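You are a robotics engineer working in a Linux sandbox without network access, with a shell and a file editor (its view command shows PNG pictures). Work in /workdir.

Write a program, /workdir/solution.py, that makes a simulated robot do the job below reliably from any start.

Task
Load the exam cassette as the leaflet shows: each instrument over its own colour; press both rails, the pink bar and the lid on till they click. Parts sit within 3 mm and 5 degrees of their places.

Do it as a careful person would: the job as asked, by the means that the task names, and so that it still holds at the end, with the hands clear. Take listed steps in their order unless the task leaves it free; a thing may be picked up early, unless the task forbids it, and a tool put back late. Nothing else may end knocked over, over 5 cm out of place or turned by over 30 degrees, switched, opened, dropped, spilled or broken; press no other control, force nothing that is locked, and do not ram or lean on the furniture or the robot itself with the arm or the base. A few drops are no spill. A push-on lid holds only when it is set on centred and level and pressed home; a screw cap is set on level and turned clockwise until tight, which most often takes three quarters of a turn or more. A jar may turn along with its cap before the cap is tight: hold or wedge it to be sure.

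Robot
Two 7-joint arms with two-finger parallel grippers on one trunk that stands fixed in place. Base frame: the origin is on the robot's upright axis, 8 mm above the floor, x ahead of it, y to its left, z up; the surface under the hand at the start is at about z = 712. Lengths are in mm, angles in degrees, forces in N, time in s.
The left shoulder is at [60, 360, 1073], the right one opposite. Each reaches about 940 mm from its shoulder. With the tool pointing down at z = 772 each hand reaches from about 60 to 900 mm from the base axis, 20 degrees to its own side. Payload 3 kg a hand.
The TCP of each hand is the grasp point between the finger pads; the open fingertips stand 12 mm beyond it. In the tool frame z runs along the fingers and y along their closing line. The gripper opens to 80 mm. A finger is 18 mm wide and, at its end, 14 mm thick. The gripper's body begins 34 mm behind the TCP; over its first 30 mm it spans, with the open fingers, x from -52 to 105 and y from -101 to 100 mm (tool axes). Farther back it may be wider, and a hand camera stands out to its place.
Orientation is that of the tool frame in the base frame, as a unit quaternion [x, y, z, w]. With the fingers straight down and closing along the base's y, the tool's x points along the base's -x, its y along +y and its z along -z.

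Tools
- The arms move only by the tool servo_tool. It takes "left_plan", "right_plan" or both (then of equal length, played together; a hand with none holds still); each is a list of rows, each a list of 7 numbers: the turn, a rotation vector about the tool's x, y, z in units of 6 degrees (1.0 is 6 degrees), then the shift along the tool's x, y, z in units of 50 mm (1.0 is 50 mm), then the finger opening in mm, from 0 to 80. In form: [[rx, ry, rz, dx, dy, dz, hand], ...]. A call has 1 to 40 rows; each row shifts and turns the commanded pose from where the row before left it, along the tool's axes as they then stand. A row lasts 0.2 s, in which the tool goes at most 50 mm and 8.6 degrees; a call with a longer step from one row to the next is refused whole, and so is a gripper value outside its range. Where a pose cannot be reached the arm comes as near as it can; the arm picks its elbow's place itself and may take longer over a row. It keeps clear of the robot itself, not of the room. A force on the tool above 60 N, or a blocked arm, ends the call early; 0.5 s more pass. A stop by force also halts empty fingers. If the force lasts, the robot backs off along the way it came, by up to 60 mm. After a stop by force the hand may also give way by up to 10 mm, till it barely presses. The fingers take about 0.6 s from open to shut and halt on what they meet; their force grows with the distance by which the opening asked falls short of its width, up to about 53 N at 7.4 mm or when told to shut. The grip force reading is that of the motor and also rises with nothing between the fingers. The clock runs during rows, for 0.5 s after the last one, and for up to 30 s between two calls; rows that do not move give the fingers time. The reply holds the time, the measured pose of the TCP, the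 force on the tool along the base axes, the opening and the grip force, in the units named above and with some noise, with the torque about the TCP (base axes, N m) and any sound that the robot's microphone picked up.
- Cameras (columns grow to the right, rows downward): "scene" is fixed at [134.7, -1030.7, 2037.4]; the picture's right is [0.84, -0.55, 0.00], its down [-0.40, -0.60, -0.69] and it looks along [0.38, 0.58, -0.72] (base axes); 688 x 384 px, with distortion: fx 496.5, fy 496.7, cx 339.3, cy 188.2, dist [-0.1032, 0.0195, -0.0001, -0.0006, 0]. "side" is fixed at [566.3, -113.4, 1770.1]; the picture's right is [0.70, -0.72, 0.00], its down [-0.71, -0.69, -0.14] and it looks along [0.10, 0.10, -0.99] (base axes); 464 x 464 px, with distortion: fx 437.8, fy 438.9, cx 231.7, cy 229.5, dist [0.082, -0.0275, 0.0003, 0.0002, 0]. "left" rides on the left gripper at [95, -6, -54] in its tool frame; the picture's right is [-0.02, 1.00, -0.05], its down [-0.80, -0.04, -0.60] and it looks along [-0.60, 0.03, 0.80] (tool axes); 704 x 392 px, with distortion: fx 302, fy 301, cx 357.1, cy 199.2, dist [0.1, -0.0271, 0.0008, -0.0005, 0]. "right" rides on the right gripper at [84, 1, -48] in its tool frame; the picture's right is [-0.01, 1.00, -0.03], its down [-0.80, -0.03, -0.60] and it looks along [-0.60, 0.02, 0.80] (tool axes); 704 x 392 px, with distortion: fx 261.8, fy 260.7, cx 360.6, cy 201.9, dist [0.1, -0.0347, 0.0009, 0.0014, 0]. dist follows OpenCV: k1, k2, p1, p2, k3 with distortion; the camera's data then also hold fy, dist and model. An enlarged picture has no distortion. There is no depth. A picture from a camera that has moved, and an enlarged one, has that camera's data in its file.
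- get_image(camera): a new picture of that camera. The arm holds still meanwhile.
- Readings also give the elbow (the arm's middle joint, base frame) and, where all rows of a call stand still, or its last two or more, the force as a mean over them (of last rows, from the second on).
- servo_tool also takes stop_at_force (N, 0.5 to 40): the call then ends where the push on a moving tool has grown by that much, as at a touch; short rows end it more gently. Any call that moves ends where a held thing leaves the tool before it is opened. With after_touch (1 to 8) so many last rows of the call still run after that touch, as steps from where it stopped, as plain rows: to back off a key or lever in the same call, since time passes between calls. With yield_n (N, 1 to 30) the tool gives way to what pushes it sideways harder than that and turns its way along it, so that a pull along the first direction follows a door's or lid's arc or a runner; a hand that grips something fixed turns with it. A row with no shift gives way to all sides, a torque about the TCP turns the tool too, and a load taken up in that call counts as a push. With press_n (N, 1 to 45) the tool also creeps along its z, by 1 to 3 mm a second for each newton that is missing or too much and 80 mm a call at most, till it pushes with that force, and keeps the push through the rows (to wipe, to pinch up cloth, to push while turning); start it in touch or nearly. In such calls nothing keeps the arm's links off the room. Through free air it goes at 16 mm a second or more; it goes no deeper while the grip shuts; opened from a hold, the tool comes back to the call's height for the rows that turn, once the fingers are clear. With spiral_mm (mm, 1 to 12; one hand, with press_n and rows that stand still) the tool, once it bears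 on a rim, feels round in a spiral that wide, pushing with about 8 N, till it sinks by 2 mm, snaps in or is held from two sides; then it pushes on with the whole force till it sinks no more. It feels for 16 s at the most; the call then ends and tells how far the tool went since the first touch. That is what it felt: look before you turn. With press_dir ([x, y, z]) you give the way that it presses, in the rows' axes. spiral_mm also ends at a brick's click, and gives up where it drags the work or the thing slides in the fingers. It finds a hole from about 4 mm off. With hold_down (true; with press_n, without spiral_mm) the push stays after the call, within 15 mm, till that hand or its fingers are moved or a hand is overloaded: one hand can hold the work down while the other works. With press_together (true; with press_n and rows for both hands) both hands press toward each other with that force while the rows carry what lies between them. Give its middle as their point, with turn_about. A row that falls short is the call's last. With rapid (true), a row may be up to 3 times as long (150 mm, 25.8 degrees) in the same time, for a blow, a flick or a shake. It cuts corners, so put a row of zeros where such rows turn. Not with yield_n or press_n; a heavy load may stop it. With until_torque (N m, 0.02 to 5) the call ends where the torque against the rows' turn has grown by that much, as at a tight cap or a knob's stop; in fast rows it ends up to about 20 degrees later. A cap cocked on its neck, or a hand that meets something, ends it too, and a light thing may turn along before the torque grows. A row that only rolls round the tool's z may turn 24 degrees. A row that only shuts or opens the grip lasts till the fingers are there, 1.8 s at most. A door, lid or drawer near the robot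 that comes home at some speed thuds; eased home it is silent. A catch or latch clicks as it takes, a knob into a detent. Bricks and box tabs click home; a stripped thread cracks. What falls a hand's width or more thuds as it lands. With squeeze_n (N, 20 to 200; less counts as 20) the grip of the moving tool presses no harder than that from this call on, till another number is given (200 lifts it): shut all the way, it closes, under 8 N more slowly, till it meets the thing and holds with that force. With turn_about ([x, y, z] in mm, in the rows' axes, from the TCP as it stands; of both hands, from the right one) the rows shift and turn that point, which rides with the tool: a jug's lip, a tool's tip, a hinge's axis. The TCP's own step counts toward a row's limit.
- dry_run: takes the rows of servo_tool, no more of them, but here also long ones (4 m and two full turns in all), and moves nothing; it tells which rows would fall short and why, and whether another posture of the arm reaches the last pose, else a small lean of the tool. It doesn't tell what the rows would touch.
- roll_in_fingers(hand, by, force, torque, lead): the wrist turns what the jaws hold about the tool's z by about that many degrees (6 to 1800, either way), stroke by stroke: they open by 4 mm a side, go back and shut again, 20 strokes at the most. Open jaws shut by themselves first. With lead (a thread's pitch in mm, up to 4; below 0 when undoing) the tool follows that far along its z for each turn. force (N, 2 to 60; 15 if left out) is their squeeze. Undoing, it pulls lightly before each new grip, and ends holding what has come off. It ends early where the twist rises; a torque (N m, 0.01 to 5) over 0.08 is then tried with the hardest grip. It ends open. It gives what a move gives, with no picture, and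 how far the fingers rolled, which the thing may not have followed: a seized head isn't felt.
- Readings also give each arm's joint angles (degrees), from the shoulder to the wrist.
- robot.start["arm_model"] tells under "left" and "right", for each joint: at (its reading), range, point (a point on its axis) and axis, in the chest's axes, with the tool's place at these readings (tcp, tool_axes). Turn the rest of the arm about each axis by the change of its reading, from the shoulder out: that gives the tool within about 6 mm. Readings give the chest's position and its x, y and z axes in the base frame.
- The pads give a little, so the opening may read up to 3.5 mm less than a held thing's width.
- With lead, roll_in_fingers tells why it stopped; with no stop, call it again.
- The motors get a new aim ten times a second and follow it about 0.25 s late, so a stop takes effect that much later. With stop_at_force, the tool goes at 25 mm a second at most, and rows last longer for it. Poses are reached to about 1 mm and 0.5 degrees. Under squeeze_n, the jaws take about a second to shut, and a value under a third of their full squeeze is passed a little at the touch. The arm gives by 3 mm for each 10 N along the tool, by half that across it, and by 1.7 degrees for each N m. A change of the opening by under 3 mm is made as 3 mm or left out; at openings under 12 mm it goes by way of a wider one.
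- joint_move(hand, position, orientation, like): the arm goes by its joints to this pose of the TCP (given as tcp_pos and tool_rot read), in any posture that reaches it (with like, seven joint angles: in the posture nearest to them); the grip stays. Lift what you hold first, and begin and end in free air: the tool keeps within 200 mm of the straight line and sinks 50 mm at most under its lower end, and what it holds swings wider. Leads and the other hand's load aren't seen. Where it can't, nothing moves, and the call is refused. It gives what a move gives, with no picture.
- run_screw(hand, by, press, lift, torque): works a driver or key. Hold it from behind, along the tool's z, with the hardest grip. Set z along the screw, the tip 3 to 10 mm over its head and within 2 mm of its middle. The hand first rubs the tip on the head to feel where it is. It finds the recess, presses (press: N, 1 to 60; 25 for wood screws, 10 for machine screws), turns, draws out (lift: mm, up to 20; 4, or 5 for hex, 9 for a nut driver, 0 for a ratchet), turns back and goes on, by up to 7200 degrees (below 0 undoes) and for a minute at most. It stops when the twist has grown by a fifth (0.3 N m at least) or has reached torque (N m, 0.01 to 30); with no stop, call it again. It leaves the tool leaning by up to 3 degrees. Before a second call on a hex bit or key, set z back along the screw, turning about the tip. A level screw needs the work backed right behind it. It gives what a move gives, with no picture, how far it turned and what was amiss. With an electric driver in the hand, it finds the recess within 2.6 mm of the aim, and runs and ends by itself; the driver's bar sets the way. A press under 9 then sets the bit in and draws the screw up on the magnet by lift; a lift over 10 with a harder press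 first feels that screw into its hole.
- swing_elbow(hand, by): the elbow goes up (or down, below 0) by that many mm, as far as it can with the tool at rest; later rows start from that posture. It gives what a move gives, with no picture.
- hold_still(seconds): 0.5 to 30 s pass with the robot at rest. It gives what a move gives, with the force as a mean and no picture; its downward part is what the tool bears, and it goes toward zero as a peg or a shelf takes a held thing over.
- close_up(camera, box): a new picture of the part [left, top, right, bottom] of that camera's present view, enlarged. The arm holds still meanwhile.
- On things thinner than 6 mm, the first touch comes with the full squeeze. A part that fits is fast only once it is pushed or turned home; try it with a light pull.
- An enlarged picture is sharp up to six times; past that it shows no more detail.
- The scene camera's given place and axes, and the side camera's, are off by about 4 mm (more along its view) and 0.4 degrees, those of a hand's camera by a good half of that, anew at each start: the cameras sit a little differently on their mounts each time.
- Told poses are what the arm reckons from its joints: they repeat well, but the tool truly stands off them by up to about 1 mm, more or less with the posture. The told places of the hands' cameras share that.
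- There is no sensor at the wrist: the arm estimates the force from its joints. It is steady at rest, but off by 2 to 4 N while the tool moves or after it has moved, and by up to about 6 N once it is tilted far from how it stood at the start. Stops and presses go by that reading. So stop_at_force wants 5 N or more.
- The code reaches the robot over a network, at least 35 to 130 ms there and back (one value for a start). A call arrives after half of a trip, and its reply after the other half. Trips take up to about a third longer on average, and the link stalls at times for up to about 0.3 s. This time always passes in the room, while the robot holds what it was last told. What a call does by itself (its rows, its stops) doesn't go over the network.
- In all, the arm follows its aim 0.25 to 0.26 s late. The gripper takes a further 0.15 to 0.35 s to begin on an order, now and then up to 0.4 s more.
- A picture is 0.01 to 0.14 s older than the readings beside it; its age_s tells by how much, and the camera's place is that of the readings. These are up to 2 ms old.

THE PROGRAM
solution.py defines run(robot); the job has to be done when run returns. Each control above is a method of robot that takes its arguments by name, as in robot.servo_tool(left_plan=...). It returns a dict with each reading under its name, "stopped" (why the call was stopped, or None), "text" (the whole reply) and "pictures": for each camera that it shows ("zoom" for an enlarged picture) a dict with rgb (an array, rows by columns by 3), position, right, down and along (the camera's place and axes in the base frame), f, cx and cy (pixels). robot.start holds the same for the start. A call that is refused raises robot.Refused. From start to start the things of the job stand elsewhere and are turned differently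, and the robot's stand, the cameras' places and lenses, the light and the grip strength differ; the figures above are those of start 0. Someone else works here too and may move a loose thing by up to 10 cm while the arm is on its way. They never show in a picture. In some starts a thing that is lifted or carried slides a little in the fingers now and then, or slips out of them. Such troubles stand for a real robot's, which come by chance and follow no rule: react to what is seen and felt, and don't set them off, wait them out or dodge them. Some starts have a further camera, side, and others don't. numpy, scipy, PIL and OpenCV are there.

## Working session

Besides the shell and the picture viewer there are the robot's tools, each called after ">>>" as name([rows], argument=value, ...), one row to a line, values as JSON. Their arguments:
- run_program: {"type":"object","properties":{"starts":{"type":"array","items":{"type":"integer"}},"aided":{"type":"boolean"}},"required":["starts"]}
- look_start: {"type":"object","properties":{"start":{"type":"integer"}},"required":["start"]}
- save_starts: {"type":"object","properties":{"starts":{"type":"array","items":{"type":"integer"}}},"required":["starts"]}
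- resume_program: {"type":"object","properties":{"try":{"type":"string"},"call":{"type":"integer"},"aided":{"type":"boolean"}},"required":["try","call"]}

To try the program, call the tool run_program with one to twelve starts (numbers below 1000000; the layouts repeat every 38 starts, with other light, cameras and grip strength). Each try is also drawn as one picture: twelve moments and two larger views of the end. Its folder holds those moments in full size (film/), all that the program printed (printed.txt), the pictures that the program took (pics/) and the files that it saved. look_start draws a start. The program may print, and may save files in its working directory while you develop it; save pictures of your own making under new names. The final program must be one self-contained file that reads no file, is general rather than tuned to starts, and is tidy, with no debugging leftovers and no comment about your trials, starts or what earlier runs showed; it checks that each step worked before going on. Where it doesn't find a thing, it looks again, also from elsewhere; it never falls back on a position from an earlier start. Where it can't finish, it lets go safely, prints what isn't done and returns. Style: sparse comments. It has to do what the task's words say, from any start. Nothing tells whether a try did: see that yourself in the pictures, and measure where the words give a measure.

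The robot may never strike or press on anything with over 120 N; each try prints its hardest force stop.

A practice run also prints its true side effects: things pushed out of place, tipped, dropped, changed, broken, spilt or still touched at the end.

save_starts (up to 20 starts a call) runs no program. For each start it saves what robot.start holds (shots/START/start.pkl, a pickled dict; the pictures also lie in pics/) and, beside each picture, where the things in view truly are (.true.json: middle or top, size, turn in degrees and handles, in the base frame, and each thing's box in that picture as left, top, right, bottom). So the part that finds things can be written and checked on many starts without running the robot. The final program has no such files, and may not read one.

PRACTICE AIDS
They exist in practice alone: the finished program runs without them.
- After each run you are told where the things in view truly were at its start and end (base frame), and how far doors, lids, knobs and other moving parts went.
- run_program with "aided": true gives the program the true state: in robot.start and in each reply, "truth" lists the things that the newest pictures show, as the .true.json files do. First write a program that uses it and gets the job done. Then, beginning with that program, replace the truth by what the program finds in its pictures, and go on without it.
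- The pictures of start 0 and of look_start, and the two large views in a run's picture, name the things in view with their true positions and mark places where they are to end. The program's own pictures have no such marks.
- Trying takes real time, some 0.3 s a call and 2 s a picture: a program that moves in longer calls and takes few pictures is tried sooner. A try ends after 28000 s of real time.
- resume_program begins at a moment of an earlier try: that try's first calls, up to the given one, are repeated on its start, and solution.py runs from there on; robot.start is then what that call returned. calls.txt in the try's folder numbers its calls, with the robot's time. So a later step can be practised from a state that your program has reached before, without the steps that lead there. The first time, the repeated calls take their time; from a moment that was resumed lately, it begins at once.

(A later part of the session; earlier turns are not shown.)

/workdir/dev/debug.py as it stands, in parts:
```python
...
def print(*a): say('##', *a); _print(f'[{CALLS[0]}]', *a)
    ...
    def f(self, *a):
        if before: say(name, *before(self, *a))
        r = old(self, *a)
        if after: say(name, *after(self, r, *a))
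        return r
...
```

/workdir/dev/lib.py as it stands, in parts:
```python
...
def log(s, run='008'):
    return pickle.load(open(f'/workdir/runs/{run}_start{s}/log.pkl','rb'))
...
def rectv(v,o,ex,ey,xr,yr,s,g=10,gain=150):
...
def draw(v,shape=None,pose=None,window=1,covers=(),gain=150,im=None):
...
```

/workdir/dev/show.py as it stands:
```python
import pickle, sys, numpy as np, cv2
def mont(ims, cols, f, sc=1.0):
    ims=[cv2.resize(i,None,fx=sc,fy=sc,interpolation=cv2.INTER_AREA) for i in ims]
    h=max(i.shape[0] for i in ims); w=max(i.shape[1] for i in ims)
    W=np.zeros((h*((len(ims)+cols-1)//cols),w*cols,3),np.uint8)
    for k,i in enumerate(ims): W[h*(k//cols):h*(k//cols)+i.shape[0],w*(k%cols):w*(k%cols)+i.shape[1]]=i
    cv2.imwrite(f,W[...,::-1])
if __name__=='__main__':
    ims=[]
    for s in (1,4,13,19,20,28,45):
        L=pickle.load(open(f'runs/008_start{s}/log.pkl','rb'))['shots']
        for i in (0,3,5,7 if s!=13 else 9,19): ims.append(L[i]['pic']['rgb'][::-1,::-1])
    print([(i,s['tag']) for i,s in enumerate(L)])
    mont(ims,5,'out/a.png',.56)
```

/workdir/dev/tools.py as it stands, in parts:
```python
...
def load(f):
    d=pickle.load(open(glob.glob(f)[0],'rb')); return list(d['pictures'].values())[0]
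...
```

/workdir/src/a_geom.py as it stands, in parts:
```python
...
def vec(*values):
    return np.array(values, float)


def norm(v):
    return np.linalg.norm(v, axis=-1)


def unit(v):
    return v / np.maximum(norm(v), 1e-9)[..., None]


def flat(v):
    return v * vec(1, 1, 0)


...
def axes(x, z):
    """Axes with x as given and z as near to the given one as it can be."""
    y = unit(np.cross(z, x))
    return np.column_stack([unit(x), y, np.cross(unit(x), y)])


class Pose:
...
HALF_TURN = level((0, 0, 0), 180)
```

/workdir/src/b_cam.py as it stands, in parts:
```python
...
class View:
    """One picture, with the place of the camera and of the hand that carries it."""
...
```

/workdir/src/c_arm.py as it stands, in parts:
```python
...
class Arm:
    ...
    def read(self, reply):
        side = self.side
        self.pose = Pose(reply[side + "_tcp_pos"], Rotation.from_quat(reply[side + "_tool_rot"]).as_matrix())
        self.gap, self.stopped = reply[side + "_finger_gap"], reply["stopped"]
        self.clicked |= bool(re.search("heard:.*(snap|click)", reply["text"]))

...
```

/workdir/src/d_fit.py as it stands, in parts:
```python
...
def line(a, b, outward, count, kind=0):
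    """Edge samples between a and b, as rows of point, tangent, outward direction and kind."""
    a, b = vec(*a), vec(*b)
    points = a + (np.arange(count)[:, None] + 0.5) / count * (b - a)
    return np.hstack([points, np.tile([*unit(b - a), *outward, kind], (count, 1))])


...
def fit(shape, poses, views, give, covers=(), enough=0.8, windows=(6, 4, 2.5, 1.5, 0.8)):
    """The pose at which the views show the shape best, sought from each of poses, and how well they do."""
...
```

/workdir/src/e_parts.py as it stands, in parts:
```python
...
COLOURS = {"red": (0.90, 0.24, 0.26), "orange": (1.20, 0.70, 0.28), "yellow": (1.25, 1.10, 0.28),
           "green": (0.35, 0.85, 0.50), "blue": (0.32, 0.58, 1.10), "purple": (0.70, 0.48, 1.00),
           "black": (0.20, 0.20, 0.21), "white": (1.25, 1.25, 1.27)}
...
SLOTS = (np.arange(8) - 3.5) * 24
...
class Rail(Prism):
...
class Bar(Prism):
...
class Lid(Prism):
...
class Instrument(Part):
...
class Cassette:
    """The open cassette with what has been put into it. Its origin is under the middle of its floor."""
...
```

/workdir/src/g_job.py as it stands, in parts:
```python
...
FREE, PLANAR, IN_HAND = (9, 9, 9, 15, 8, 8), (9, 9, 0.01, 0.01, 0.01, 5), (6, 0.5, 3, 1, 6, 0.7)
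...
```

```bash
cd /workdir && ls runs/013_start9 && grep -n "" runs/013_start9/trace.txt | cut -c1-210 | sed -n '1,140p'
```

```text
calls.txt
film
film.png
log.pkl
pics
printed.txt
solution.py
trace.txt
1:[0] do 
2:[12] calibrate right (array([782.5, -75.2, 719.6]), np.float64(-101.97), np.float64(0.9715), array([0, 1, 2, 3, 4, 5, 6, 7])) [ 0.4 -1.   1.6 -0.1 -0.   0.1]
3:[22] calibrate left (array([782.5, -75.5, 718.9]), np.float64(-101.46), np.float64(0.9745), array([0, 1, 2, 3, 4, 5, 6, 7])) [-1.3 -2.9  0.4  0.  -0.1 -0.1]
4:[35] survey 
5:      rail [ 260.9 -155.8    9.2] yaw 177 tilt 0 
6:      rail [ 259.4 -109.2    9.2] yaw 180 tilt 0 
7:      red instrument [-214.3  -12.5   12. ] yaw 90 tilt 0 
8:      orange instrument [-342.5  -14.6   12. ] yaw 90 tilt 0 
9:      yellow instrument [-151.1  -11.7   12. ] yaw 90 tilt 0 
10:      green instrument [-310.4  -12.    12. ] yaw 90 tilt 0 
11:      blue instrument [-279.8  -11.8   12. ] yaw 90 tilt 0 
12:      purple instrument [-183.7  -12.3   12. ] yaw 90 tilt 0 
13:      black instrument [-375.5  -13.3   12. ] yaw 90 tilt 0 
14:      white instrument [-246.8  -13.1   12. ] yaw 90 tilt 0 
15:      pink bar [ -11.4 -139.9    5.4] yaw 177 tilt 0 
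16:      lid [261.   28.4  18.5] yaw 264 tilt 0
17:[37]   fit track_cassette cassette [37] 0.98 x1 [0.2 0.3 0. ] [ 0.   0.  -0.2]
18:[41]   fit inspect pink bar [39, 41] 0.99 x1 [ 0.3 -0.5  0.6] [-0.1 -0.1 -0.7]
19:[41] set_aside pink bar
20:[41] pick pink bar [ -11.7 -139.4    6. ] yaw 176 tilt 0 cost 0.5 left lean 0 yaw -105 at [-31.1  -0.    9.7]
21:[44]   fit pick pink bar [44] 0.94 x1 [0.3 0.4 0. ] [ 0.  -0.   0.4]
22:[46]   feel left pick -0.0  [ 0.8 -0.4 -0. ]
23:[47]   fingers left 0 12.5
24:[49]   fit check_hold pink bar [49] 1.00 x1 [-0.1  0.2 -0.9] [-0.   0.3  0.3]
25:[51]   feel left put_down 5.8 STOP [0.3 0.1 5.8]
26:[51] let_go pink bar [-228.4 -121.5    5.1] yaw 180 tilt 0
27:[52]   fingers left 26.5 26.6
28:[53] fetch_cassette False [0.2 0.3 0. ] yaw -0 tilt 0
29:[56]   fit track_cassette cassette [56] 0.97 x1 [-0.2  0.1  0. ] [-0.  0. -0.]
30:[58]   fit track_cassette cassette [58] 0.84 x1 [-0.7  0.2  0. ] [ 0.   0.  -0.2]
31:[59]   feel right fetch_cassette 0.5  [ 1.  -0.2  0.5]
32:[60]   fingers right 0 2.9
33:[62]   fingers right 16 15.8
34:[63] fetch_cassette False [   0.4 -126.8    0. ] yaw 0 tilt 0
35:[65]   fit track_cassette cassette [65] 0.98 x1 [1.3 0.  0. ] [-0.  0. -0.]
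36:[65] fetch_cassette True [   1.6 -126.7    0. ] yaw -0 tilt 0
37:[69]   fit inspect rail [67, 69] 0.91 x1 [ 0.2 -0.3 -0.2] [-0.   0.   0.4]
38:[69]   fit inspect rail [67, 69] 0.89 x1 [-1.4 -0.4 -0.2] [-0.5 -0.  -0.2]
39:[69] is_seated rail False [259.1  12.7  -4.1] [-0.   0.  -2.4]
40:[69] pick rail [ 260.8 -155.5    9. ] yaw 178 tilt 0 cost 0.1 right lean 0 yaw 76 at [-0.  -0.   7.2]
41:[71]   fit pick rail [71] 0.89 x1 [0.4 0.5 0. ] [ 0. -0. -0.]
42:[73]   feel right pick -0.7  [-0.3  0.6 -0.7]
43:[75]   fingers right 0 11.0
44:[77]   fit check_hold rail [77] 0.82 x1 [-0.3  0.1  0.5] [-0.   0.  -0.1]
45:[77]   fit track_cassette cassette [77] 0.96 x1 [-0.6 -1.2  0. ] [-0.  0.  0.]
46:[81]   feel right press_in 0.4  [0.  1.1 0.4]
47:[83]   feel right press_in 4.9 STOP [-0.3  0.5  4.9]
48:[84]   text right ['heard: snap'] gap 11.0
49:[84]   press 12 -1.2 True
50:[85]   press 2 0.0 True
51:[86] let_go rail [  1.  -86.2  13.8] yaw 180 tilt 0
52:[87]   fingers right 21.0 20.9
53:[92]   fit track_cassette cassette [90, 92] 0.91 x1 [-0.6  1.1  0. ] [-0.   0.   0.1]
54:[92]   fit inspect rail [90, 92] 0.83 x1 [ 0.2 -0.6 -0.3] [-0.1  0.3  0. ]
55:[92] is_seated rail True [ 0.4 -0.1  0.4] [-0.1  0.2 -0. ]
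56:[96]   fit inspect rail [94, 96] 0.88 x1 [0.1 0.2 0.1] [0.3 0.1 0. ]
57:[96] is_seated rail False [260.3 -23.8  -4. ] [-0.2  0.1 -0.2]
58:[96] pick rail [ 260.8 -109.     9.1] yaw 180 tilt 0 cost 0.1 right lean 0 yaw 78 at [0.  0.  7.2]
59:[98]   fit pick rail [98] 0.86 x1 [0.2 0.6 0. ] [ 0. -0. -0.]
60:[100]   feel right pick 0.3  [-0.1 -0.   0.3]
61:[101]   fingers right 0 11.0
62:[103]   fit check_hold rail [103] 0.80 x1 [-0.1  0.   0.7] [ 0.  -0.4 -0.1]
63:[103]   fit track_cassette cassette [103] 0.91 x1 [-0.3  0.1  0. ] [ 0.  0. -0.]
64:[106]   feel right press_in -0.2  [ 0.3 -0.1 -0.2]
65:[107]   feel right press_in 4.8 STOP [ 0.2 -0.1  4.8]
66:[108]   press 12 -0.2 False
67:[109]   text right ['heard: snap'] gap 10.8
68:[109]   press 20 -0.9 True
69:[110]   press 2 0.0 True
70:[111] let_go rail [   0.6 -168.3   13.8] yaw 180 tilt 0
71:[112]   fingers right 20.8 20.9
72:[117]   fit track_cassette cassette [115, 117] 0.89 x1 [ 0.3 -0.1  0. ] [ 0.   0.  -0.3]
73:[117]   fit inspect rail [115, 117] 0.83 x1 [ 0.2 -0.2 -0.9] [ 0.4  0.1 -0.4]
74:[117] is_seated rail True [ 0.1  0.1 -0.3] [ 0.4 -0.   0. ]
75:[122]   fit inspect red instrument [120, 122] 0.88 x2 [-0.7  1.   1.2] [  -0.2   -3.8 -179.3]
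76:[122]   fit inspect purple instrument [120, 122] 0.75 x1 [-2.  -0.6  0.8] [-2.   3.6 -1.2]
77:[122]   fit inspect white instrument [120, 122] 0.83 x1 [-2.   0.4  2.4] [-1.2  3.3  0.8]
78:[122] is_seated red instrument False [-134.7  112.5   -3.7] [-0.   0.1  0.5]
79:[122] pick red instrument [-215.3  -13.2   13.2] yaw 90 tilt 0 cost 0.6 left lean 0 yaw -12 at [-17.5  -0.    8.7]
80:[124]   fit pick red instrument [124] 0.80 x1 [ 0.2 -0.  -0. ] [-0.  -0.   0.1]
81:[126]   feel left pick -0.4  [ 0.3  0.  -0.4]
82:[127]   fingers left 0 10.6
83:[129]   fit check_hold red instrument [129] 0.70 x1 [-0.4 -0.  -0.6] [-0.   1.5 -0. ]
84:[129]   fit track_cassette cassette [129] 0.91 x1 [ 1.3 -0.1 -0. ] [-0.   0.   0.4]
85:[130]   feel left lay_in 0.1  [-0.   1.   0.1]
86:[131]   fit check_hold red instrument [131] 0.75 x1 [ 0.  -0.  -0.2] [-0.   0.1 -0. ]
87:[134] let_go red instrument [ -79.6 -126.9   42.7] yaw 90 tilt 0
88:[135]   fingers left 14.6 14.5
89:[140]   fit track_cassette cassette [138, 140] 0.87 x1 [-0.2 -0.3 -0. ] [-0.  0.  0.]
90:[140]   fit inspect red instrument [138, 140] 0.70 x3 [-1.4  0.3 -0.2] [-0.1  5.   1.4]
91:[140] is_seated red instrument False [-0.2 -1.  -0.2] [-0.1  5.   1.4]
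92:[140] pick red instrument [ -80.3 -128.5   16.7] yaw 92 tilt 5 cost 20.6 left lean 5 yaw -10 at [-0.   0.   8.7]
93:[142]   fit pick red instrument [142] 0.56 x1 [0. 0. 0.] [ 0.  -0.  -0.7]
94:[144]   feel left pick 24.0 STOP [ 0.2  0.1 24. ]
95:[144] ## Trying again: something is in the way of the red instrument.
96:[148]   fit track_cassette cassette [148] 0.84 x1 [-0.3 -0.2 -0. ] [-0.  0. -0.]
97:[148] fetch_cassette True [   1.3 -127.5    0. ] yaw 0 tilt 0
98:[152]   fit track_cassette cassette [150, 152] 0.79 x1 [ 0.2  0.4 -0. ] [-0.  0. -0.]
99:[152]   fit inspect red instrument [150, 152] 0.71 x3 [-0.1  0.1  0.3] [-0.2  0.1  0.2]
100:[152] is_seated red instrument False [-0.2 -1.4  0.1] [-0.1  5.1  1.7]
101:[152] pick red instrument [ -80.3 -128.6   17. ] yaw 92 tilt 5 cost 20.5 left lean 2 yaw -10 at [-16.3   0.   10.8]
102:[154]   fit pick red instrument [154] 0.54 x1 [-1.1 -0.2  0. ] [ 0.  -0.  -0.7]
103:[156]   feel left pick 21.9 STOP [-1.1  0.8 21.8]
104:[156] ## Trying again: something is in the way of the red instrument.
105:[160]   fit track_cassette cassette [160] 0.84 x1 [-0.4 -0.5 -0. ] [-0.  0.  0.]
106:[160] fetch_cassette True [   1.2 -127.6    0. ] yaw 0 tilt 0
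107:[164]   fit track_cassette cassette [162, 164] 0.85 x1 [ 0.4  0.4 -0. ] [-0.  0.  0.]
108:[164]   fit inspect red instrument [162, 164] 0.70 x3 [-0.1 -0.1  0. ] [-0.2  0.1  0. ]
109:[164] is_seated red instrument False [-0.  -1.3  0.1] [-0.1  5.3  1.6]
110:[164] pick red instrument [ -80.2 -128.7   17. ] yaw 92 tilt 5 cost 20.0 left lean 2 yaw -10 at [-16.3   0.   10.8]
111:[166]   fit pick red instrument [166] 0.54 x1 [-0.6  0.1  0. ] [ 0.  -0.  -0.8]
112:[168]   feel left pick 21.7 STOP [ 0.2 -0.2 21.7]
113:[168] ## Trying again: something is in the way of the red instrument.
114:[172]   fit track_cassette cassette [172] 0.82 x1 [-0.3 -0.4 -0. ] [-0.   0.  -0.1]
115:[172] fetch_cassette True [   1.3 -127.6   -0. ] yaw 0 tilt 0
116:[176]   fit track_cassette cassette [174, 176] 0.75 x1 [ 0.4  0.5 -0. ] [-0.  0.  0.]
117:[176]   fit inspect red instrument [174, 176] 0.69 x3 [ 0.1 -0.1  0.1] [-0.   0.   0.2]
118:[176] is_seated red instrument False [-0.1 -1.4  0.2] [-0.1  5.3  1.9]
119:[176] pick red instrument [ -80.1 -128.6   17.1] yaw 92 tilt 5 cost 19.6 left lean 2 yaw -10 at [-16.3  -0.   10.8]
120:[178]   fit pick red instrument [178] 0.52 x1 [-1.1  0.2  0. ] [ 0.  -0.  -0.6]
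121:[180]   feel left pick 21.8 STOP [ 0.5  0.4 21.8]
122:[180] ## Trying again: something is in the way of the red instrument.
123:[184]   fit track_cassette cassette [184] 0.83 x1 [-0.4 -0.4 -0. ] [-0.  0.  0.]
124:[184] fetch_cassette True [   1.3 -127.5   -0. ] yaw 0 tilt 0
125:[188]   fit track_cassette cassette [186, 188] 0.86 x1 [ 0.3  0.3 -0. ] [-0.  0.  0.]
126:[188]   fit inspect red instrument [186, 188] 0.71 x3 [ 0.3  0.1 -0.2] [ 0.6 -0.1 -0.2]
127:[188] is_seated red instrument False [-0.1 -1.1 -0. ] [-0.1  5.3  1.6]
128:[188] pick red instrument [ -80.3 -128.4   16.9] yaw 92 tilt 5 cost 20.4 left lean 2 yaw -10 at [-16.3   0.   10.8]
129:[190]   fit pick red instrument [190] 0.58 x1 [-1.5 -0.1  0. ] [ 0.  -0.  -0.8]
130:[192]   feel left pick 21.7 STOP [ 0.1  0.  21.7]
131:[192] ## Trying again: something is in the way of the red instrument.
132:[196]   fit track_cassette cassette [196] 0.82 x1 [-0.2 -0.3 -0. ] [-0.  0. -0.]
133:[196] fetch_cassette True [   1.4 -127.5   -0. ] yaw 0 tilt 0
134:[200]   fit track_cassette cassette [198, 200] 0.84 x1 [ 0.1  0.4 -0. ] [-0.  0.  0.]
135:[200]   fit inspect red instrument [198, 200] 0.72 x3 [ 0.2  0.2 -0.3] [-0.5 -0.3 -0.1]
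136:[200] is_seated red instrument False [-0.2 -1.  -0.3] [-0.1  4.9  1.5]
137:[200] pick red instrument [ -80.4 -128.2   16.6] yaw 92 tilt 5 cost 20.6 left lean 5 yaw -10 at [ 0.  -0.   8.7]
138:[202]   fit pick red instrument [202] 0.38 x1 [ 0.2 -0.7  0. ] [ 0.  -0.   0.2]
139:[202] ## Trying again: the red instrument is no longer where it was.
140:[206]   fit track_cassette cassette [206] 0.81 x1 [ 0.1 -0.4 -0. ] [-0.  0. -0.]
```

```bash
cd /workdir && cat dev/lib.py dev/lay.py dev/mont.py
```

```text
import glob, pickle, sys, json
exec(''.join(open(f).read() for f in sorted(glob.glob('/workdir/src/*.py'))))
from show import mont
def log(s, run='008'):
    return pickle.load(open(f'/workdir/runs/{run}_start{s}/log.pkl','rb'))
def views(L):
    fix={'left':np.zeros(6),'right':np.zeros(6)}
    V=[]
    for s in L['shots']:
        v=View(s['pic'],fix[s['side']],Pose(s['p'],s['R']),s['gap']); v.side=s['side']; v.tag=s['tag']; V.append(v)
    return V,fix
def truth(L,name): return [t for t in L['truth'] if name in t['name']]
np.set_printoptions(suppress=True,linewidth=200)
def rectv(v,o,ex,ey,xr,yr,s,g=10,gain=150):
    xs=np.arange(xr[0],xr[1],1/s); ys=np.arange(yr[1],yr[0],-1/s)
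    A,B=np.meshgrid(xs,ys); im=np.clip(v.colour_at(o+A[...,None]*ex+B[...,None]*ey)*gain,0,255).astype(np.uint8)
    if g:
        for x in range(int(np.ceil(xr[0]/g))*g,int(xr[1]),g):
            for y in range(int(np.ceil(yr[0]/g))*g,int(yr[1]),g):
                cv2.drawMarker(im,(int((x-xr[0])*s),int((yr[1]-y)*s)),(255,0,0),cv2.MARKER_CROSS,5)
            cv2.putText(im,str(x),(int((x-xr[0])*s)-10,12),0,.4,(255,255,0))
        for y in range(int(np.ceil(yr[0]/g))*g,int(yr[1]),g): cv2.putText(im,str(y),(0,int((yr[1]-y)*s)+4),0,.4,(255,255,0))
    return im
def calibrated(st):
    L=log(st); V,fix=views(L); res=pickle.load(open('/workdir/dev/ba1.pkl','rb'))
    for side in fix: fix[side][:]=res[st,side][0]
    _,p,R,k=res[st,'right']
    return L,V,Pose(p,R),(k+res[st,'left'][3])/2
def draw(v,shape=None,pose=None,window=1,covers=(),gain=150,im=None):
    if im is None: im=np.clip(v.rgb*gain,0,255).astype(np.uint8).copy()
    if shape is not None:
        m=Match(v,shape,pose,window,covers)
        if len(m.points):
            uv=v.project(pose(m.points))
            for a,b,f in zip(uv,m.target,m.found):
                cv2.circle(im,tuple((a*16).astype(int)),20,(255,255,0) if f else (255,0,0),-1,cv2.LINE_AA,4)
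                if f: cv2.line(im,tuple((a*16).astype(int)),tuple((b*16).astype(int)),(255,0,255),1,cv2.LINE_AA,4)
    return im
def shots(run):
    L=pickle.load(open(glob.glob(f'/workdir/runs/{run}*/log.pkl')[0],'rb')); V=[]
    for s in L['shots']:
        v=View(s['pic'],s['fix'],Pose(s['p'],s['R']),s['gap']); v.side=s['side']; v.tag=s['tag']; v.C=Pose(*s['C']); v.k=s['k']; V.append(v)
    return V
from lib import *
def layout(s):
    T={}
    for f in glob.glob(f'/workdir/shots/{s}/pics/*.true.json'):
        d=json.load(open(f)); d=d if isinstance(d,list) else d.get('things',d)
        for t in d: T[t['name'],tuple(t['centre']) if 'centre' in t else 0]=t
    return list(T.values())
class R0:
    def __init__(s,n): s.start=pickle.load(open(f'/workdir/shots/{n}/start.pkl','rb'))
NAMES=dict(red='mouth mirror',orange='sickle explorer',yellow='pocket gauge',green='gum curette',blue='spoon excavator',purple='amalgam packer',black='liner applicator',white='composite paddle')
def frame_of(T):
    k=[t for t in T if 'cassette lid' in t['name']][0]['size'][0]/221.2
    for t in T:
        if 'set-up board' in t['name']: k=t['size'][0]/830
    c=[t for t in T if t['name']=='exam cassette']
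    if not c:
        l=[t for t in T if 'cassette lid' in t['name']][0]
        return level([*l['centre'][:2],l['foot_top_z'][0]],l['yaw'])*Pose([-260*k,-29*k,0]),k
    c=c[0]
    return level([*c['centre'][:2],c['centre'][2]-19*k],c['yaw']),k
import sys
from PIL import Image
# mont.py out cols rot scale files...
out,cols,rot,sc=sys.argv[1],int(sys.argv[2]),int(sys.argv[3]),float(sys.argv[4]); fs=sys.argv[5:]
ims=[Image.open(f).convert('RGB').rotate(rot,expand=True) for f in fs]
ims=[i.resize((int(i.width*sc),int(i.height*sc)),Image.LANCZOS) for i in ims]
w=max(i.width for i in ims); h=max(i.height for i in ims)
W=Image.new('RGB',(w*cols,h*((len(ims)+cols-1)//cols)))
for k,i in enumerate(ims): W.paste(i,(w*(k%cols),h*(k//cols)))
W.save(out)
```

```bash
cd /workdir && cat >> dev/lib.py <<'EOF'
from PIL import Image
class Run:
    def __init__(s,run,st=None):
        s.dir=glob.glob(f'/workdir/runs/{run}_start{st if st is not None else "*"}')[0]
        s.L=pickle.load(open(s.dir+'/log.pkl','rb')); s.S={x['n']:x for x in s.L['shots']}; s.fits=s.L['fits']; s.cache={}
    def view(s,n):
        if n not in s.cache:
            x=s.S[n]; f=[f for f in glob.glob(s.dir+f'/pics/{n:03d}_*.png')]
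            pic=dict(x['pic'],rgb=np.array(Image.open(f[0]).convert('RGB')))
            v=View(pic,x['fix'],Pose(x['p'],x['R']),x['gap']); v.n=n; v.side=x['side']; s.cache[n]=v
        return s.cache[n]
    def fit_at(s,n,name=None): return [f for f in s.fits if f['views'][-1]==n and (name is None or name in f['name'])]
def shape_of(f):
    k=f['k']; n=f['name']
    if n=='rail': return Rail(k)
    if n=='pink bar': return Bar(k)
    if n=='lid': return Lid(k)
    if n=='cassette':
        c=Cassette(Pose(*f['starts'][0]),k,np.arange(8))
        for name,p,R in f['contents']:
            q=shape_of(dict(k=k,name=name)); q.seat=Pose(p,R); c.contents.append(q)
        return c
    col=n.split()[0]; return Instrument(k,col,SLOTS[list(COLOURS).index(col)])
def covers_of(f): return [(b,Pose(p,R)) for b,p,R in f['covers']]
EOF
cat dev/show.py; ls runs/013_start9/pics | sed -n '60,80p'; python3 dev/mont.py out/a.png 2 0 1.3 runs/013_start9/pics/{120,122,129,131,138,140}_*.png
```

```text
import pickle, sys, numpy as np, cv2
def mont(ims, cols, f, sc=1.0):
    ims=[cv2.resize(i,None,fx=sc,fy=sc,interpolation=cv2.INTER_AREA) for i in ims]
    h=max(i.shape[0] for i in ims); w=max(i.shape[1] for i in ims)
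    W=np.zeros((h*((len(ims)+cols-1)//cols),w*cols,3),np.uint8)
    for k,i in enumerate(ims): W[h*(k//cols):h*(k//cols)+i.shape[0],w*(k%cols):w*(k%cols)+i.shape[1]]=i
    cv2.imwrite(f,W[...,::-1])
if __name__=='__main__':
    ims=[]
    for s in (1,4,13,19,20,28,45):
        L=pickle.load(open(f'runs/008_start{s}/log.pkl','rb'))['shots']
        for i in (0,3,5,7 if s!=13 else 9,19): ims.append(L[i]['pic']['rgb'][::-1,::-1])
    print([(i,s['tag']) for i,s in enumerate(L)])
    mont(ims,5,'out/a.png',.56)
085_right.png
087_right.json
087_right.png
090_right.json
090_right.png
097_right.json
097_right.png
112_right.json
112_right.png
114_right.json
114_right.png
116_right.json
116_right.png
119_right.json
119_right.png
121_right.json
121_right.png
127_right.json
127_right.png
140_right.json
140_right.pngTraceback (most recent call last):
  File "/workdir/dev/mont.py", line 5, in <module>
    ims=[Image.open(f).convert('RGB').rotate(rot,expand=True) for f in fs]
         ~~~~~~~~~~^^^
    fp = builtins.open(filename, "rb")
FileNotFoundError: [Errno 2] No such file or directory: 'runs/013_start9/pics/120_*.png'
```

View /workdir/out/a.png

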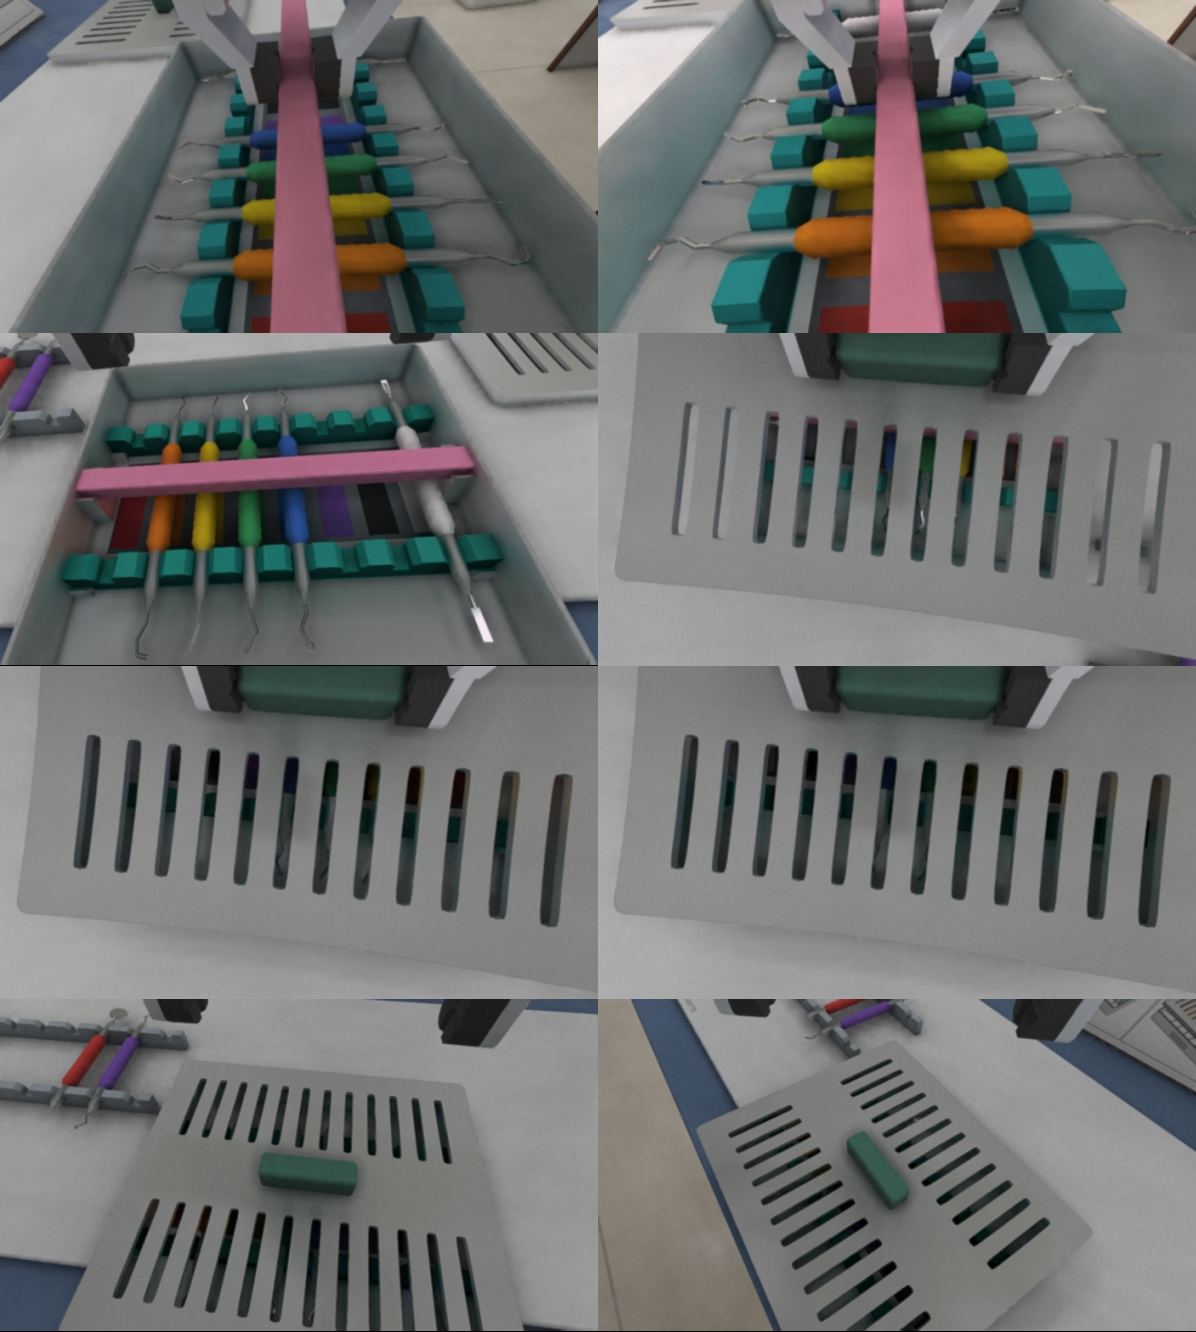

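```bash
cd /workdir && ls runs/013_start9/pics | grep png | tr '\n' ' '; echo; head -20 runs/013_start9/calls.txt | cut -c1-150; wc -l runs/013_start9/calls.txt; python3 -c "
import pickle
L=pickle.load(open('runs/013_start9/log.pkl','rb'))
print([(s['n'],s['side'][0]) for s in L['shots']])"
```

```text
000_left.png 000_right.png 000_scene.png 000_side.png 004_right.png 006_zoom.png 009_zoom.png 011_zoom.png 014_zoom.png 015_zoom.png 019_zoom.png 021_zoom.png 024_zoom.png 026_zoom.png 027_zoom.png 030_left.png 032_left.png 035_left.png 037_left.png 041_right.png 044_right.png 047_right.png 049_right.png 052_right.png 056_left.png 062_left.png 071_right.png 074_right.png 083_right.png 085_right.png 087_right.png 090_right.png 097_right.png 112_right.png 114_right.png 116_right.png 119_right.png 121_right.png 127_right.png 140_right.png 143_right.png 146_left.png 149_left.png 151_left.png 156_left.png 159_left.png 166_left.png 168_left.png 171_left.png 177_left.png 179_left.png 181_left.png 184_left.png 190_left.png 192_left.png 194_left.png 196_left.png 203_left.png 205_left.png 207_left.png 209_left.png 216_left.png 218_left.png 220_left.png 222_left.png 229_left.png 231_left.png 233_left.png 235_left.png 239_left.png 242_left.png 244_left.png 246_left.png 252_left.png 254_left.png 256_left.png 259_left.png 265_left.png 267_left.png 269_left.png 271_left.png 276_left.png 
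1 2.8 s servo_tool
2 5.1 s servo_tool
3 5.2 s get_image
4 8.1 s servo_tool
5 8.2 s close_up
6 10.8 s servo_tool
7 10.8 s close_up
8 15.2 s servo_tool
9 15.3 s close_up
10 19.7 s servo_tool
11 19.8 s close_up
12 19.9 s close_up
13 24.4 s servo_tool
14 29.2 s servo_tool
15 29.2 s close_up
16 33.2 s servo_tool
17 33.3 s close_up
18 36.1 s servo_tool
19 36.2 s close_up
20 39.0 s servo_tool
244 runs/013_start9/calls.txt
[(3, 'r'), (5, 'r'), (7, 'r'), (9, 'r'), (11, 'r'), (12, 'r'), (15, 'l'), (17, 'l'), (19, 'l'), (21, 'l'), (22, 'l'), (24, 'l'), (26, 'l'), (28, 'l'), (30, 'l'), (33, 'r'), (35, 'r'), (37, 'r'), (39, 'r'), (41, 'r'), (44, 'l'), (49, 'l'), (56, 'r'), (58, 'r'), (65, 'r'), (67, 'r'), (69, 'r'), (71, 'r'), (77, 'r'), (90, 'r'), (92, 'r'), (94, 'r'), (96, 'r'), (98, 'r'), (103, 'r'), (115, 'r'), (117, 'r'), (120, 'l'), (122, 'l'), (124, 'l'), (129, 'l'), (131, 'l'), (138, 'l'), (140, 'l'), (142, 'l'), (148, 'l'), (150, 'l'), (152, 'l'), (154, 'l'), (160, 'l'), (162, 'l'), (164, 'l'), (166, 'l'), (172, 'l'), (174, 'l'), (176, 'l'), (178, 'l'), (184, 'l'), (186, 'l'), (188, 'l'), (190, 'l'), (196, 'l'), (198, 'l'), (200, 'l'), (202, 'l'), (206, 'l'), (208, 'l'), (210, 'l'), (212, 'l'), (218, 'l'), (220, 'l'), (222, 'l'), (224, 'l'), (230, 'l'), (232, 'l'), (234, 'l'), (236, 'l'), (240, 'l')]
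```

```bash
cd /workdir && python3 - <<'EOF'
import re
s=open('dev/lib.py').read()
s=s.replace("s.fits=s.L['fits']; s.cache={}","s.fits=s.L['fits']; s.cache={}\n        fs=sorted([f for f in glob.glob(s.dir+'/pics/*.png') if '/000_' not in f],key=lambda f:int(f.split('/')[-1].split('_')[0]))\n        if len(fs)!=len(s.S): print('pictures',len(fs),'shots',len(s.S))\n        s.files=dict(zip(list(s.S)[::-1],fs[::-1]))")
s=s.replace("f=[f for f in glob.glob(s.dir+f'/pics/{n:03d}_*.png')]","f=[s.files[n]]")
open('dev/lib.py','w').write(s)
EOF
cat > dev/pics.py <<'EOF'
# pics.py run start cols scale n... [-f]: montage of shots, with fits drawn if -f
from lib import *
a=[x for x in sys.argv[1:] if x!='-f']; r=Run(a[0],a[1]); ims=[]
for n in map(int,a[4:]):
    v=r.view(n); im=np.ascontiguousarray(v.lens['rgb'].copy())
    if '-f' in sys.argv:
        for f in r.fits:
            if n in f['views'] and f['pose']: im=draw(v,shape_of(f) if f['name']!='cassette' else None,Pose(*f['pose']),0.8,covers_of(f),im=im)
    cv2.putText(im,str(n),(5,20),0,.6,(255,0,0),2); ims.append(im)
mont(ims,int(a[2]),'/workdir/out/a.png',float(a[3]))
EOF
export OMP_NUM_THREADS=1; python3 dev/pics.py 013 9 2 1.2 120 122 129 131 138 140 -f
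```

```text
(no output)
```

View /workdir/out/a.png

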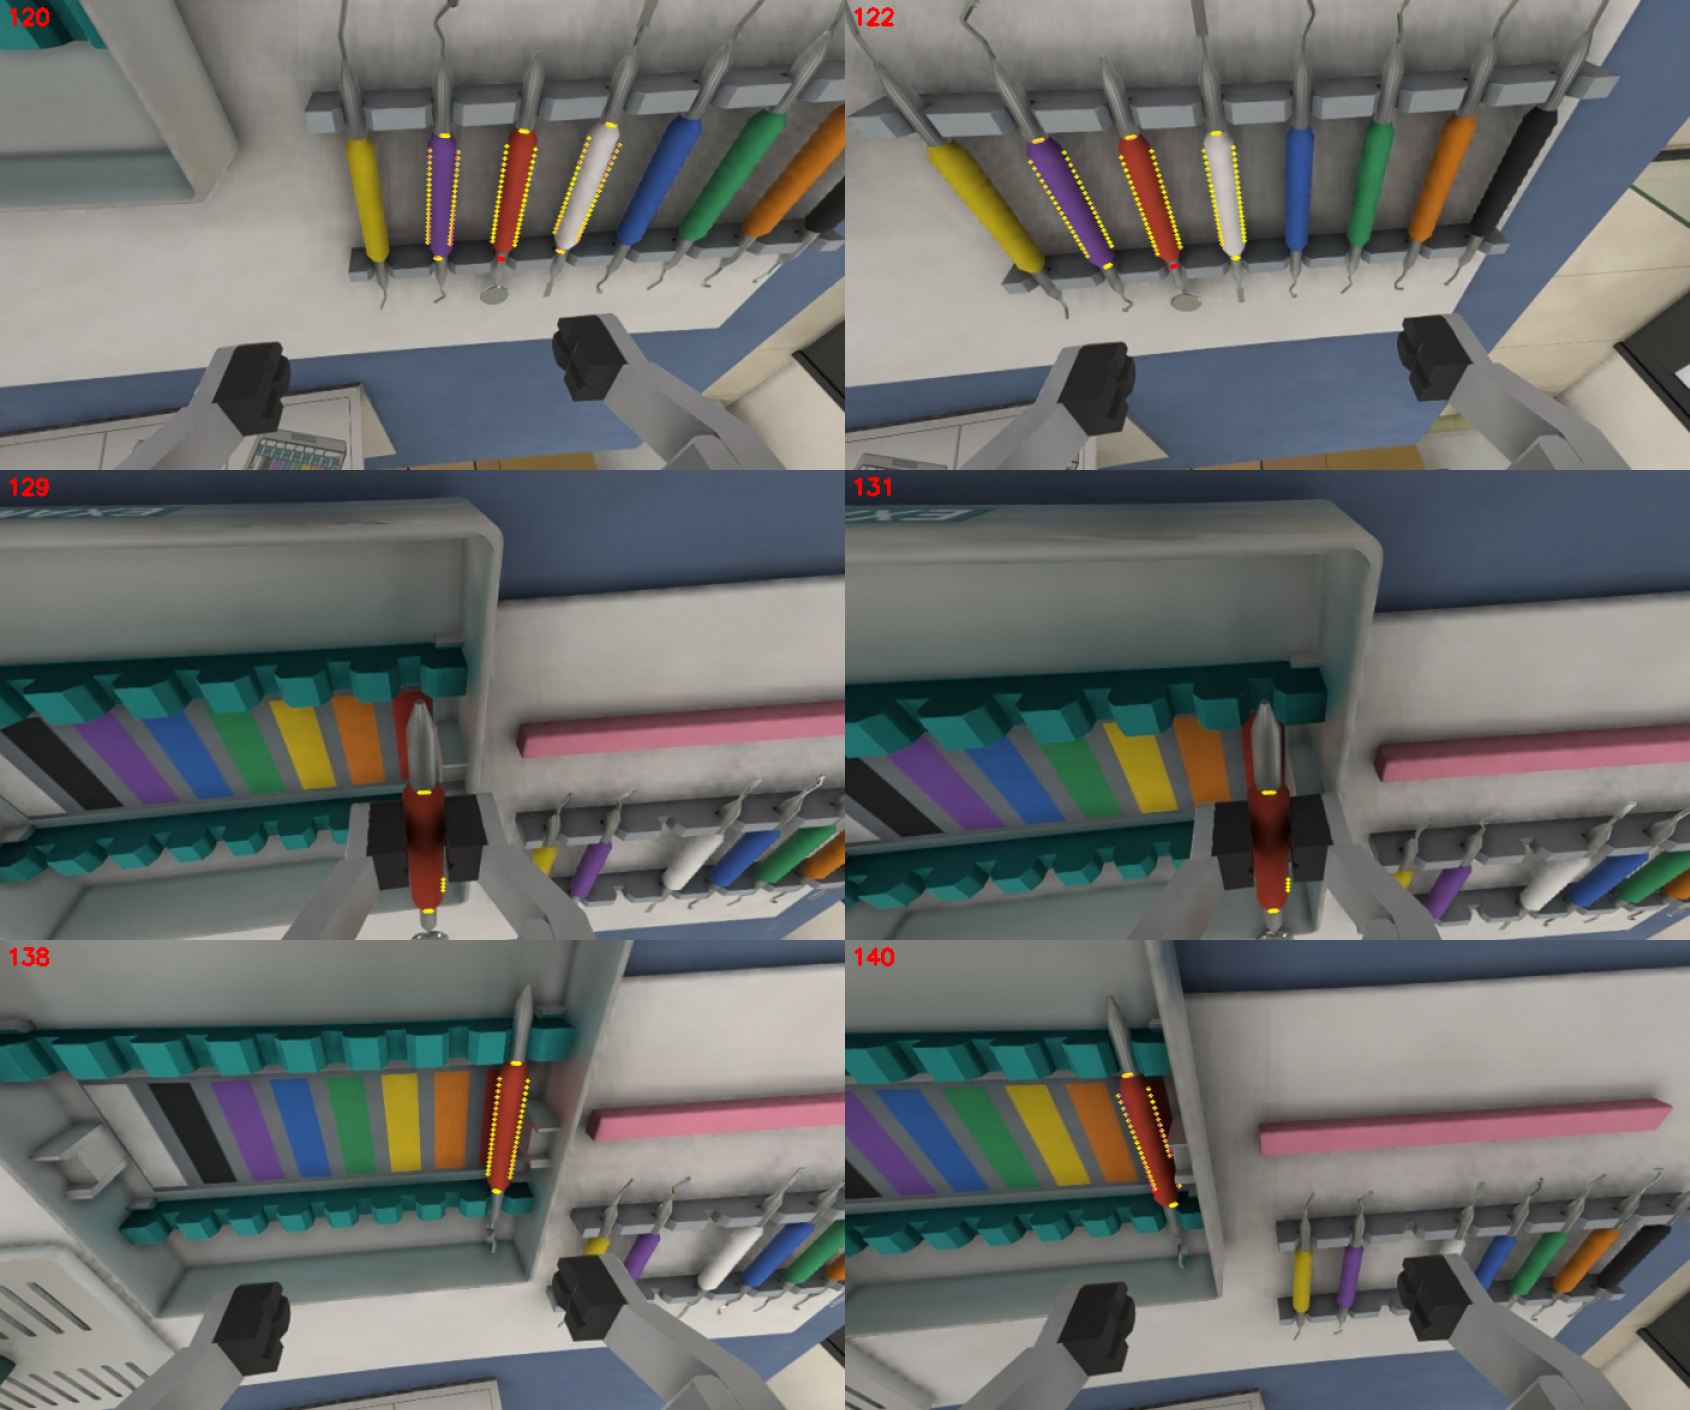

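```bash
cd /workdir && cat > dev/t1.py <<'EOF'
from lib import *
r=Run('013',9); ims=[]
for n,name in ((122,'red'),(122,'purple'),(140,'red')):
    f=r.fit_at(n,name)[0]; P=Pose(*f['pose']); P=Pose(P.p,axes(flat(P.x),Z)); sh=shape_of(f)
    if P.x[0]<0: P=P*HALF_TURN
    for m in f['views']:
        v=r.view(m); ims.append(rectv(v,P.p,P.x,P.y,(-95,95),(-14,14),7,10,170))
mont(ims,1,'/workdir/out/a.png')
EOF
export OMP_NUM_THREADS=1; python3 dev/t1.py
```

```text
(no output)
```

View /workdir/out/a.png

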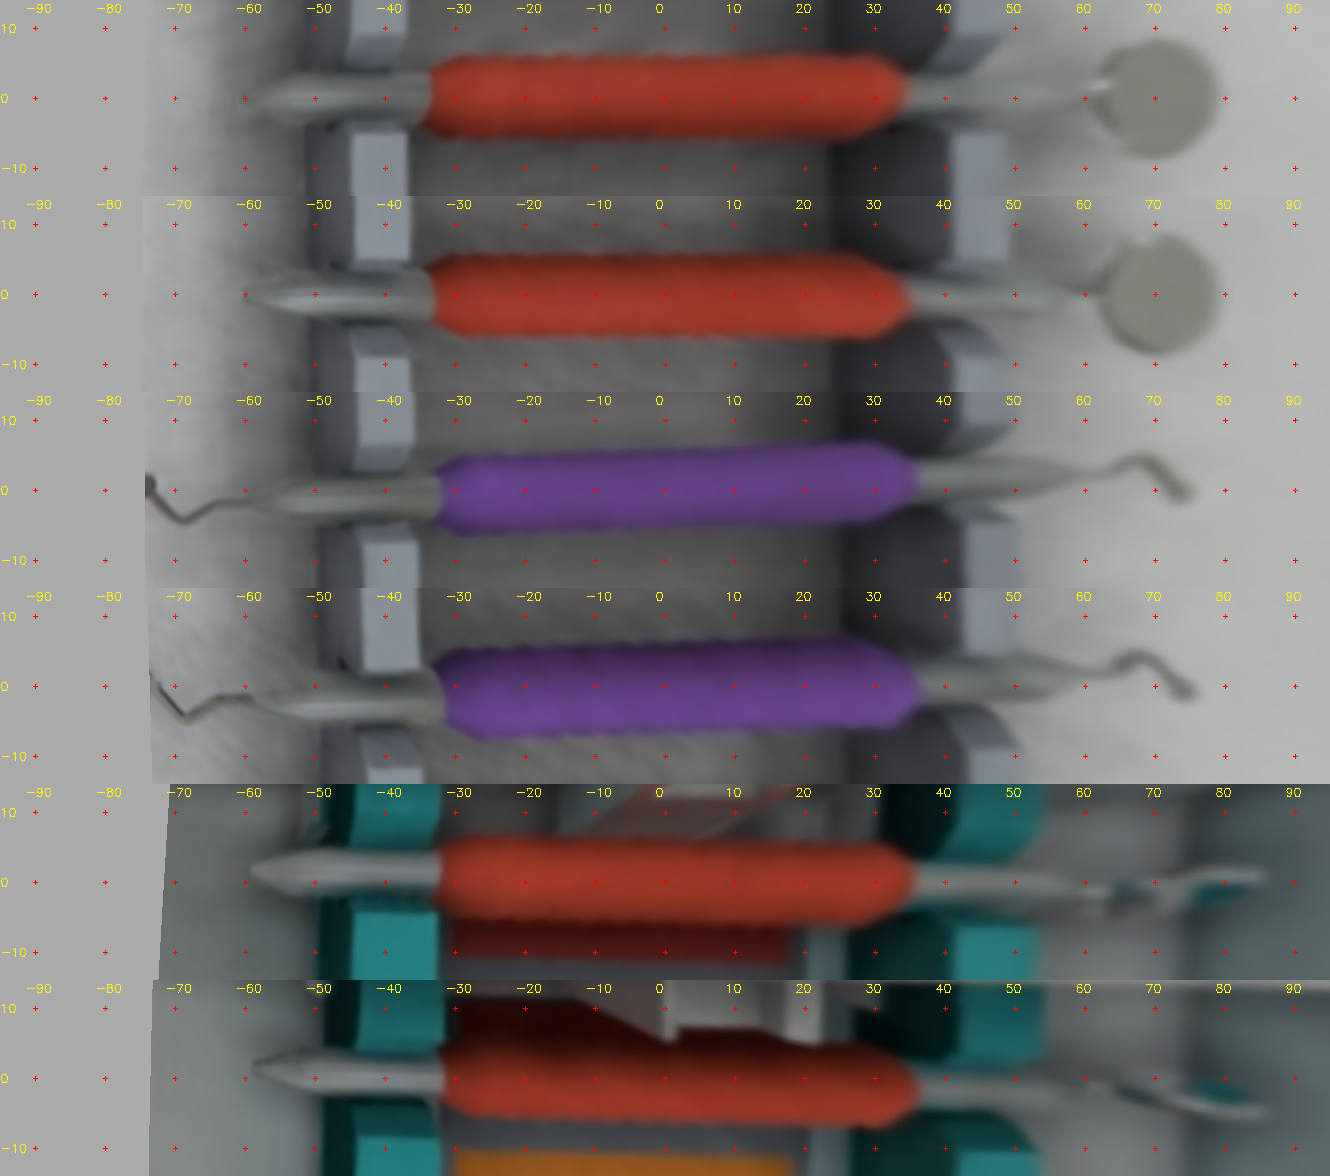

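```bash
cd /workdir && cat > dev/t2.py <<'EOF'
from lib import *
import lib
R=[Run('013',9),Run('013',0)]
def edges(self, eye, up):
        length, radius, _ = self.half
        toward = unit(eye * vec(0, 1, 1))
        aside = np.cross(X, toward)
        rows = []
        for s in (-1, 1):
            rim = radius * unit(s * aside + toward * radius / norm(eye[1:]))
            rows.append(line(rim - X * length * 0.8, rim + X * length * 0.8, s * aside, 20))
            end = X * s * length + toward * radius * 0.62
            shoulder = X * s * length * 0.83 + toward * radius
            end = max(end, shoulder, key=lambda point: s * unit(point - eye)[0])
            rows.append(line(end - aside * 1.5, end + aside * 1.5, X * s, 5))
        return np.vstack(rows)
Instrument.edges=edges
for L,rad in ((36,5.8),(34.5,5.8),(34,5.8),(33.5,5.8),(34,5.6),(34,5.4),(33.5,5.5)):
    Instrument.size=(L,rad,rad); out=[]
    for r in R:
        fs=[f for f in r.fits if 'instrument' in f['name'] and f['who']=='inspect' and f['pose']][:5]
        for f in fs:
            P=Pose(*f['pose']); P=Pose(P.p,axes(flat(P.x)*np.sign(P.x[0]),Z))
            p,s=fit(shape_of(f),[P],[r.view(n) for n in f['views']],FREE,covers_of(f))
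            out.append(f"{f['name'][:3]} {s:.2f} {np.degrees(p.x[2]):+.1f}")
    print(L,rad,' | '.join(out))
EOF
export OMP_NUM_THREADS=1; python3 dev/t2.py
```

```text
36 5.8 red 0.87 -0.7 | pur 0.73 -3.6 | whi 0.83 -3.4 | red 0.71 -5.1 | red 0.71 -5.0 | red 0.94 -2.9 | whi 0.95 -2.2 | red 0.90 -0.2 | pur 0.75 -4.6 | whi 0.82 -2.7
34.5 5.8 red 0.93 -1.0 | pur 0.95 -0.9 | whi 1.00 -0.8 | red 0.78 -1.5 | red 0.81 -1.2 | red 0.94 -0.7 | whi 1.00 +0.1 | red 0.99 -1.5 | pur 0.97 -1.4 | whi 1.00 -1.0
34 5.8 red 0.99 -0.3 | pur 0.99 -0.2 | whi 1.00 +0.0 | red 0.82 -0.5 | red 0.80 -0.3 | red 0.99 +0.1 | whi 1.00 +0.9 | red 0.99 -0.5 | pur 0.99 -0.4 | whi 1.00 +0.1
33.5 5.8 red 0.98 +0.3 | pur 0.98 +0.5 | whi 0.99 +0.9 | red 0.80 +0.4 | red 0.81 -0.2 | red 0.99 +1.1 | whi 0.95 +1.7 | red 1.00 +0.6 | pur 1.00 +0.7 | whi 0.99 +1.1
34 5.6 red 0.98 -0.4 | pur 0.99 -0.4 | whi 0.99 +0.0 | red 0.70 -0.7 | red 0.72 -0.5 | red 0.99 -0.0 | whi 0.98 +0.8 | red 0.99 -0.5 | pur 0.98 -0.5 | whi 1.00 +0.0
34 5.4 red 0.95 -0.6 | pur 0.82 -0.5 | whi 0.73 -0.1 | red 0.70 -0.9 | red 0.63 -0.7 | red 0.98 +0.0 | whi 0.96 +0.9 | red 0.92 -0.6 | pur 0.79 -0.7 | whi 0.80 -0.1
33.5 5.5 red 0.97 +0.3 | pur 0.99 +0.5 | whi 0.86 +1.0 | red 0.67 +0.6 | red 0.65 -0.3 | red 0.99 +1.0 | whi 0.95 +1.7 | red 0.98 +0.8 | pur 0.93 +0.7 | whi 0.88 +1.1
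```

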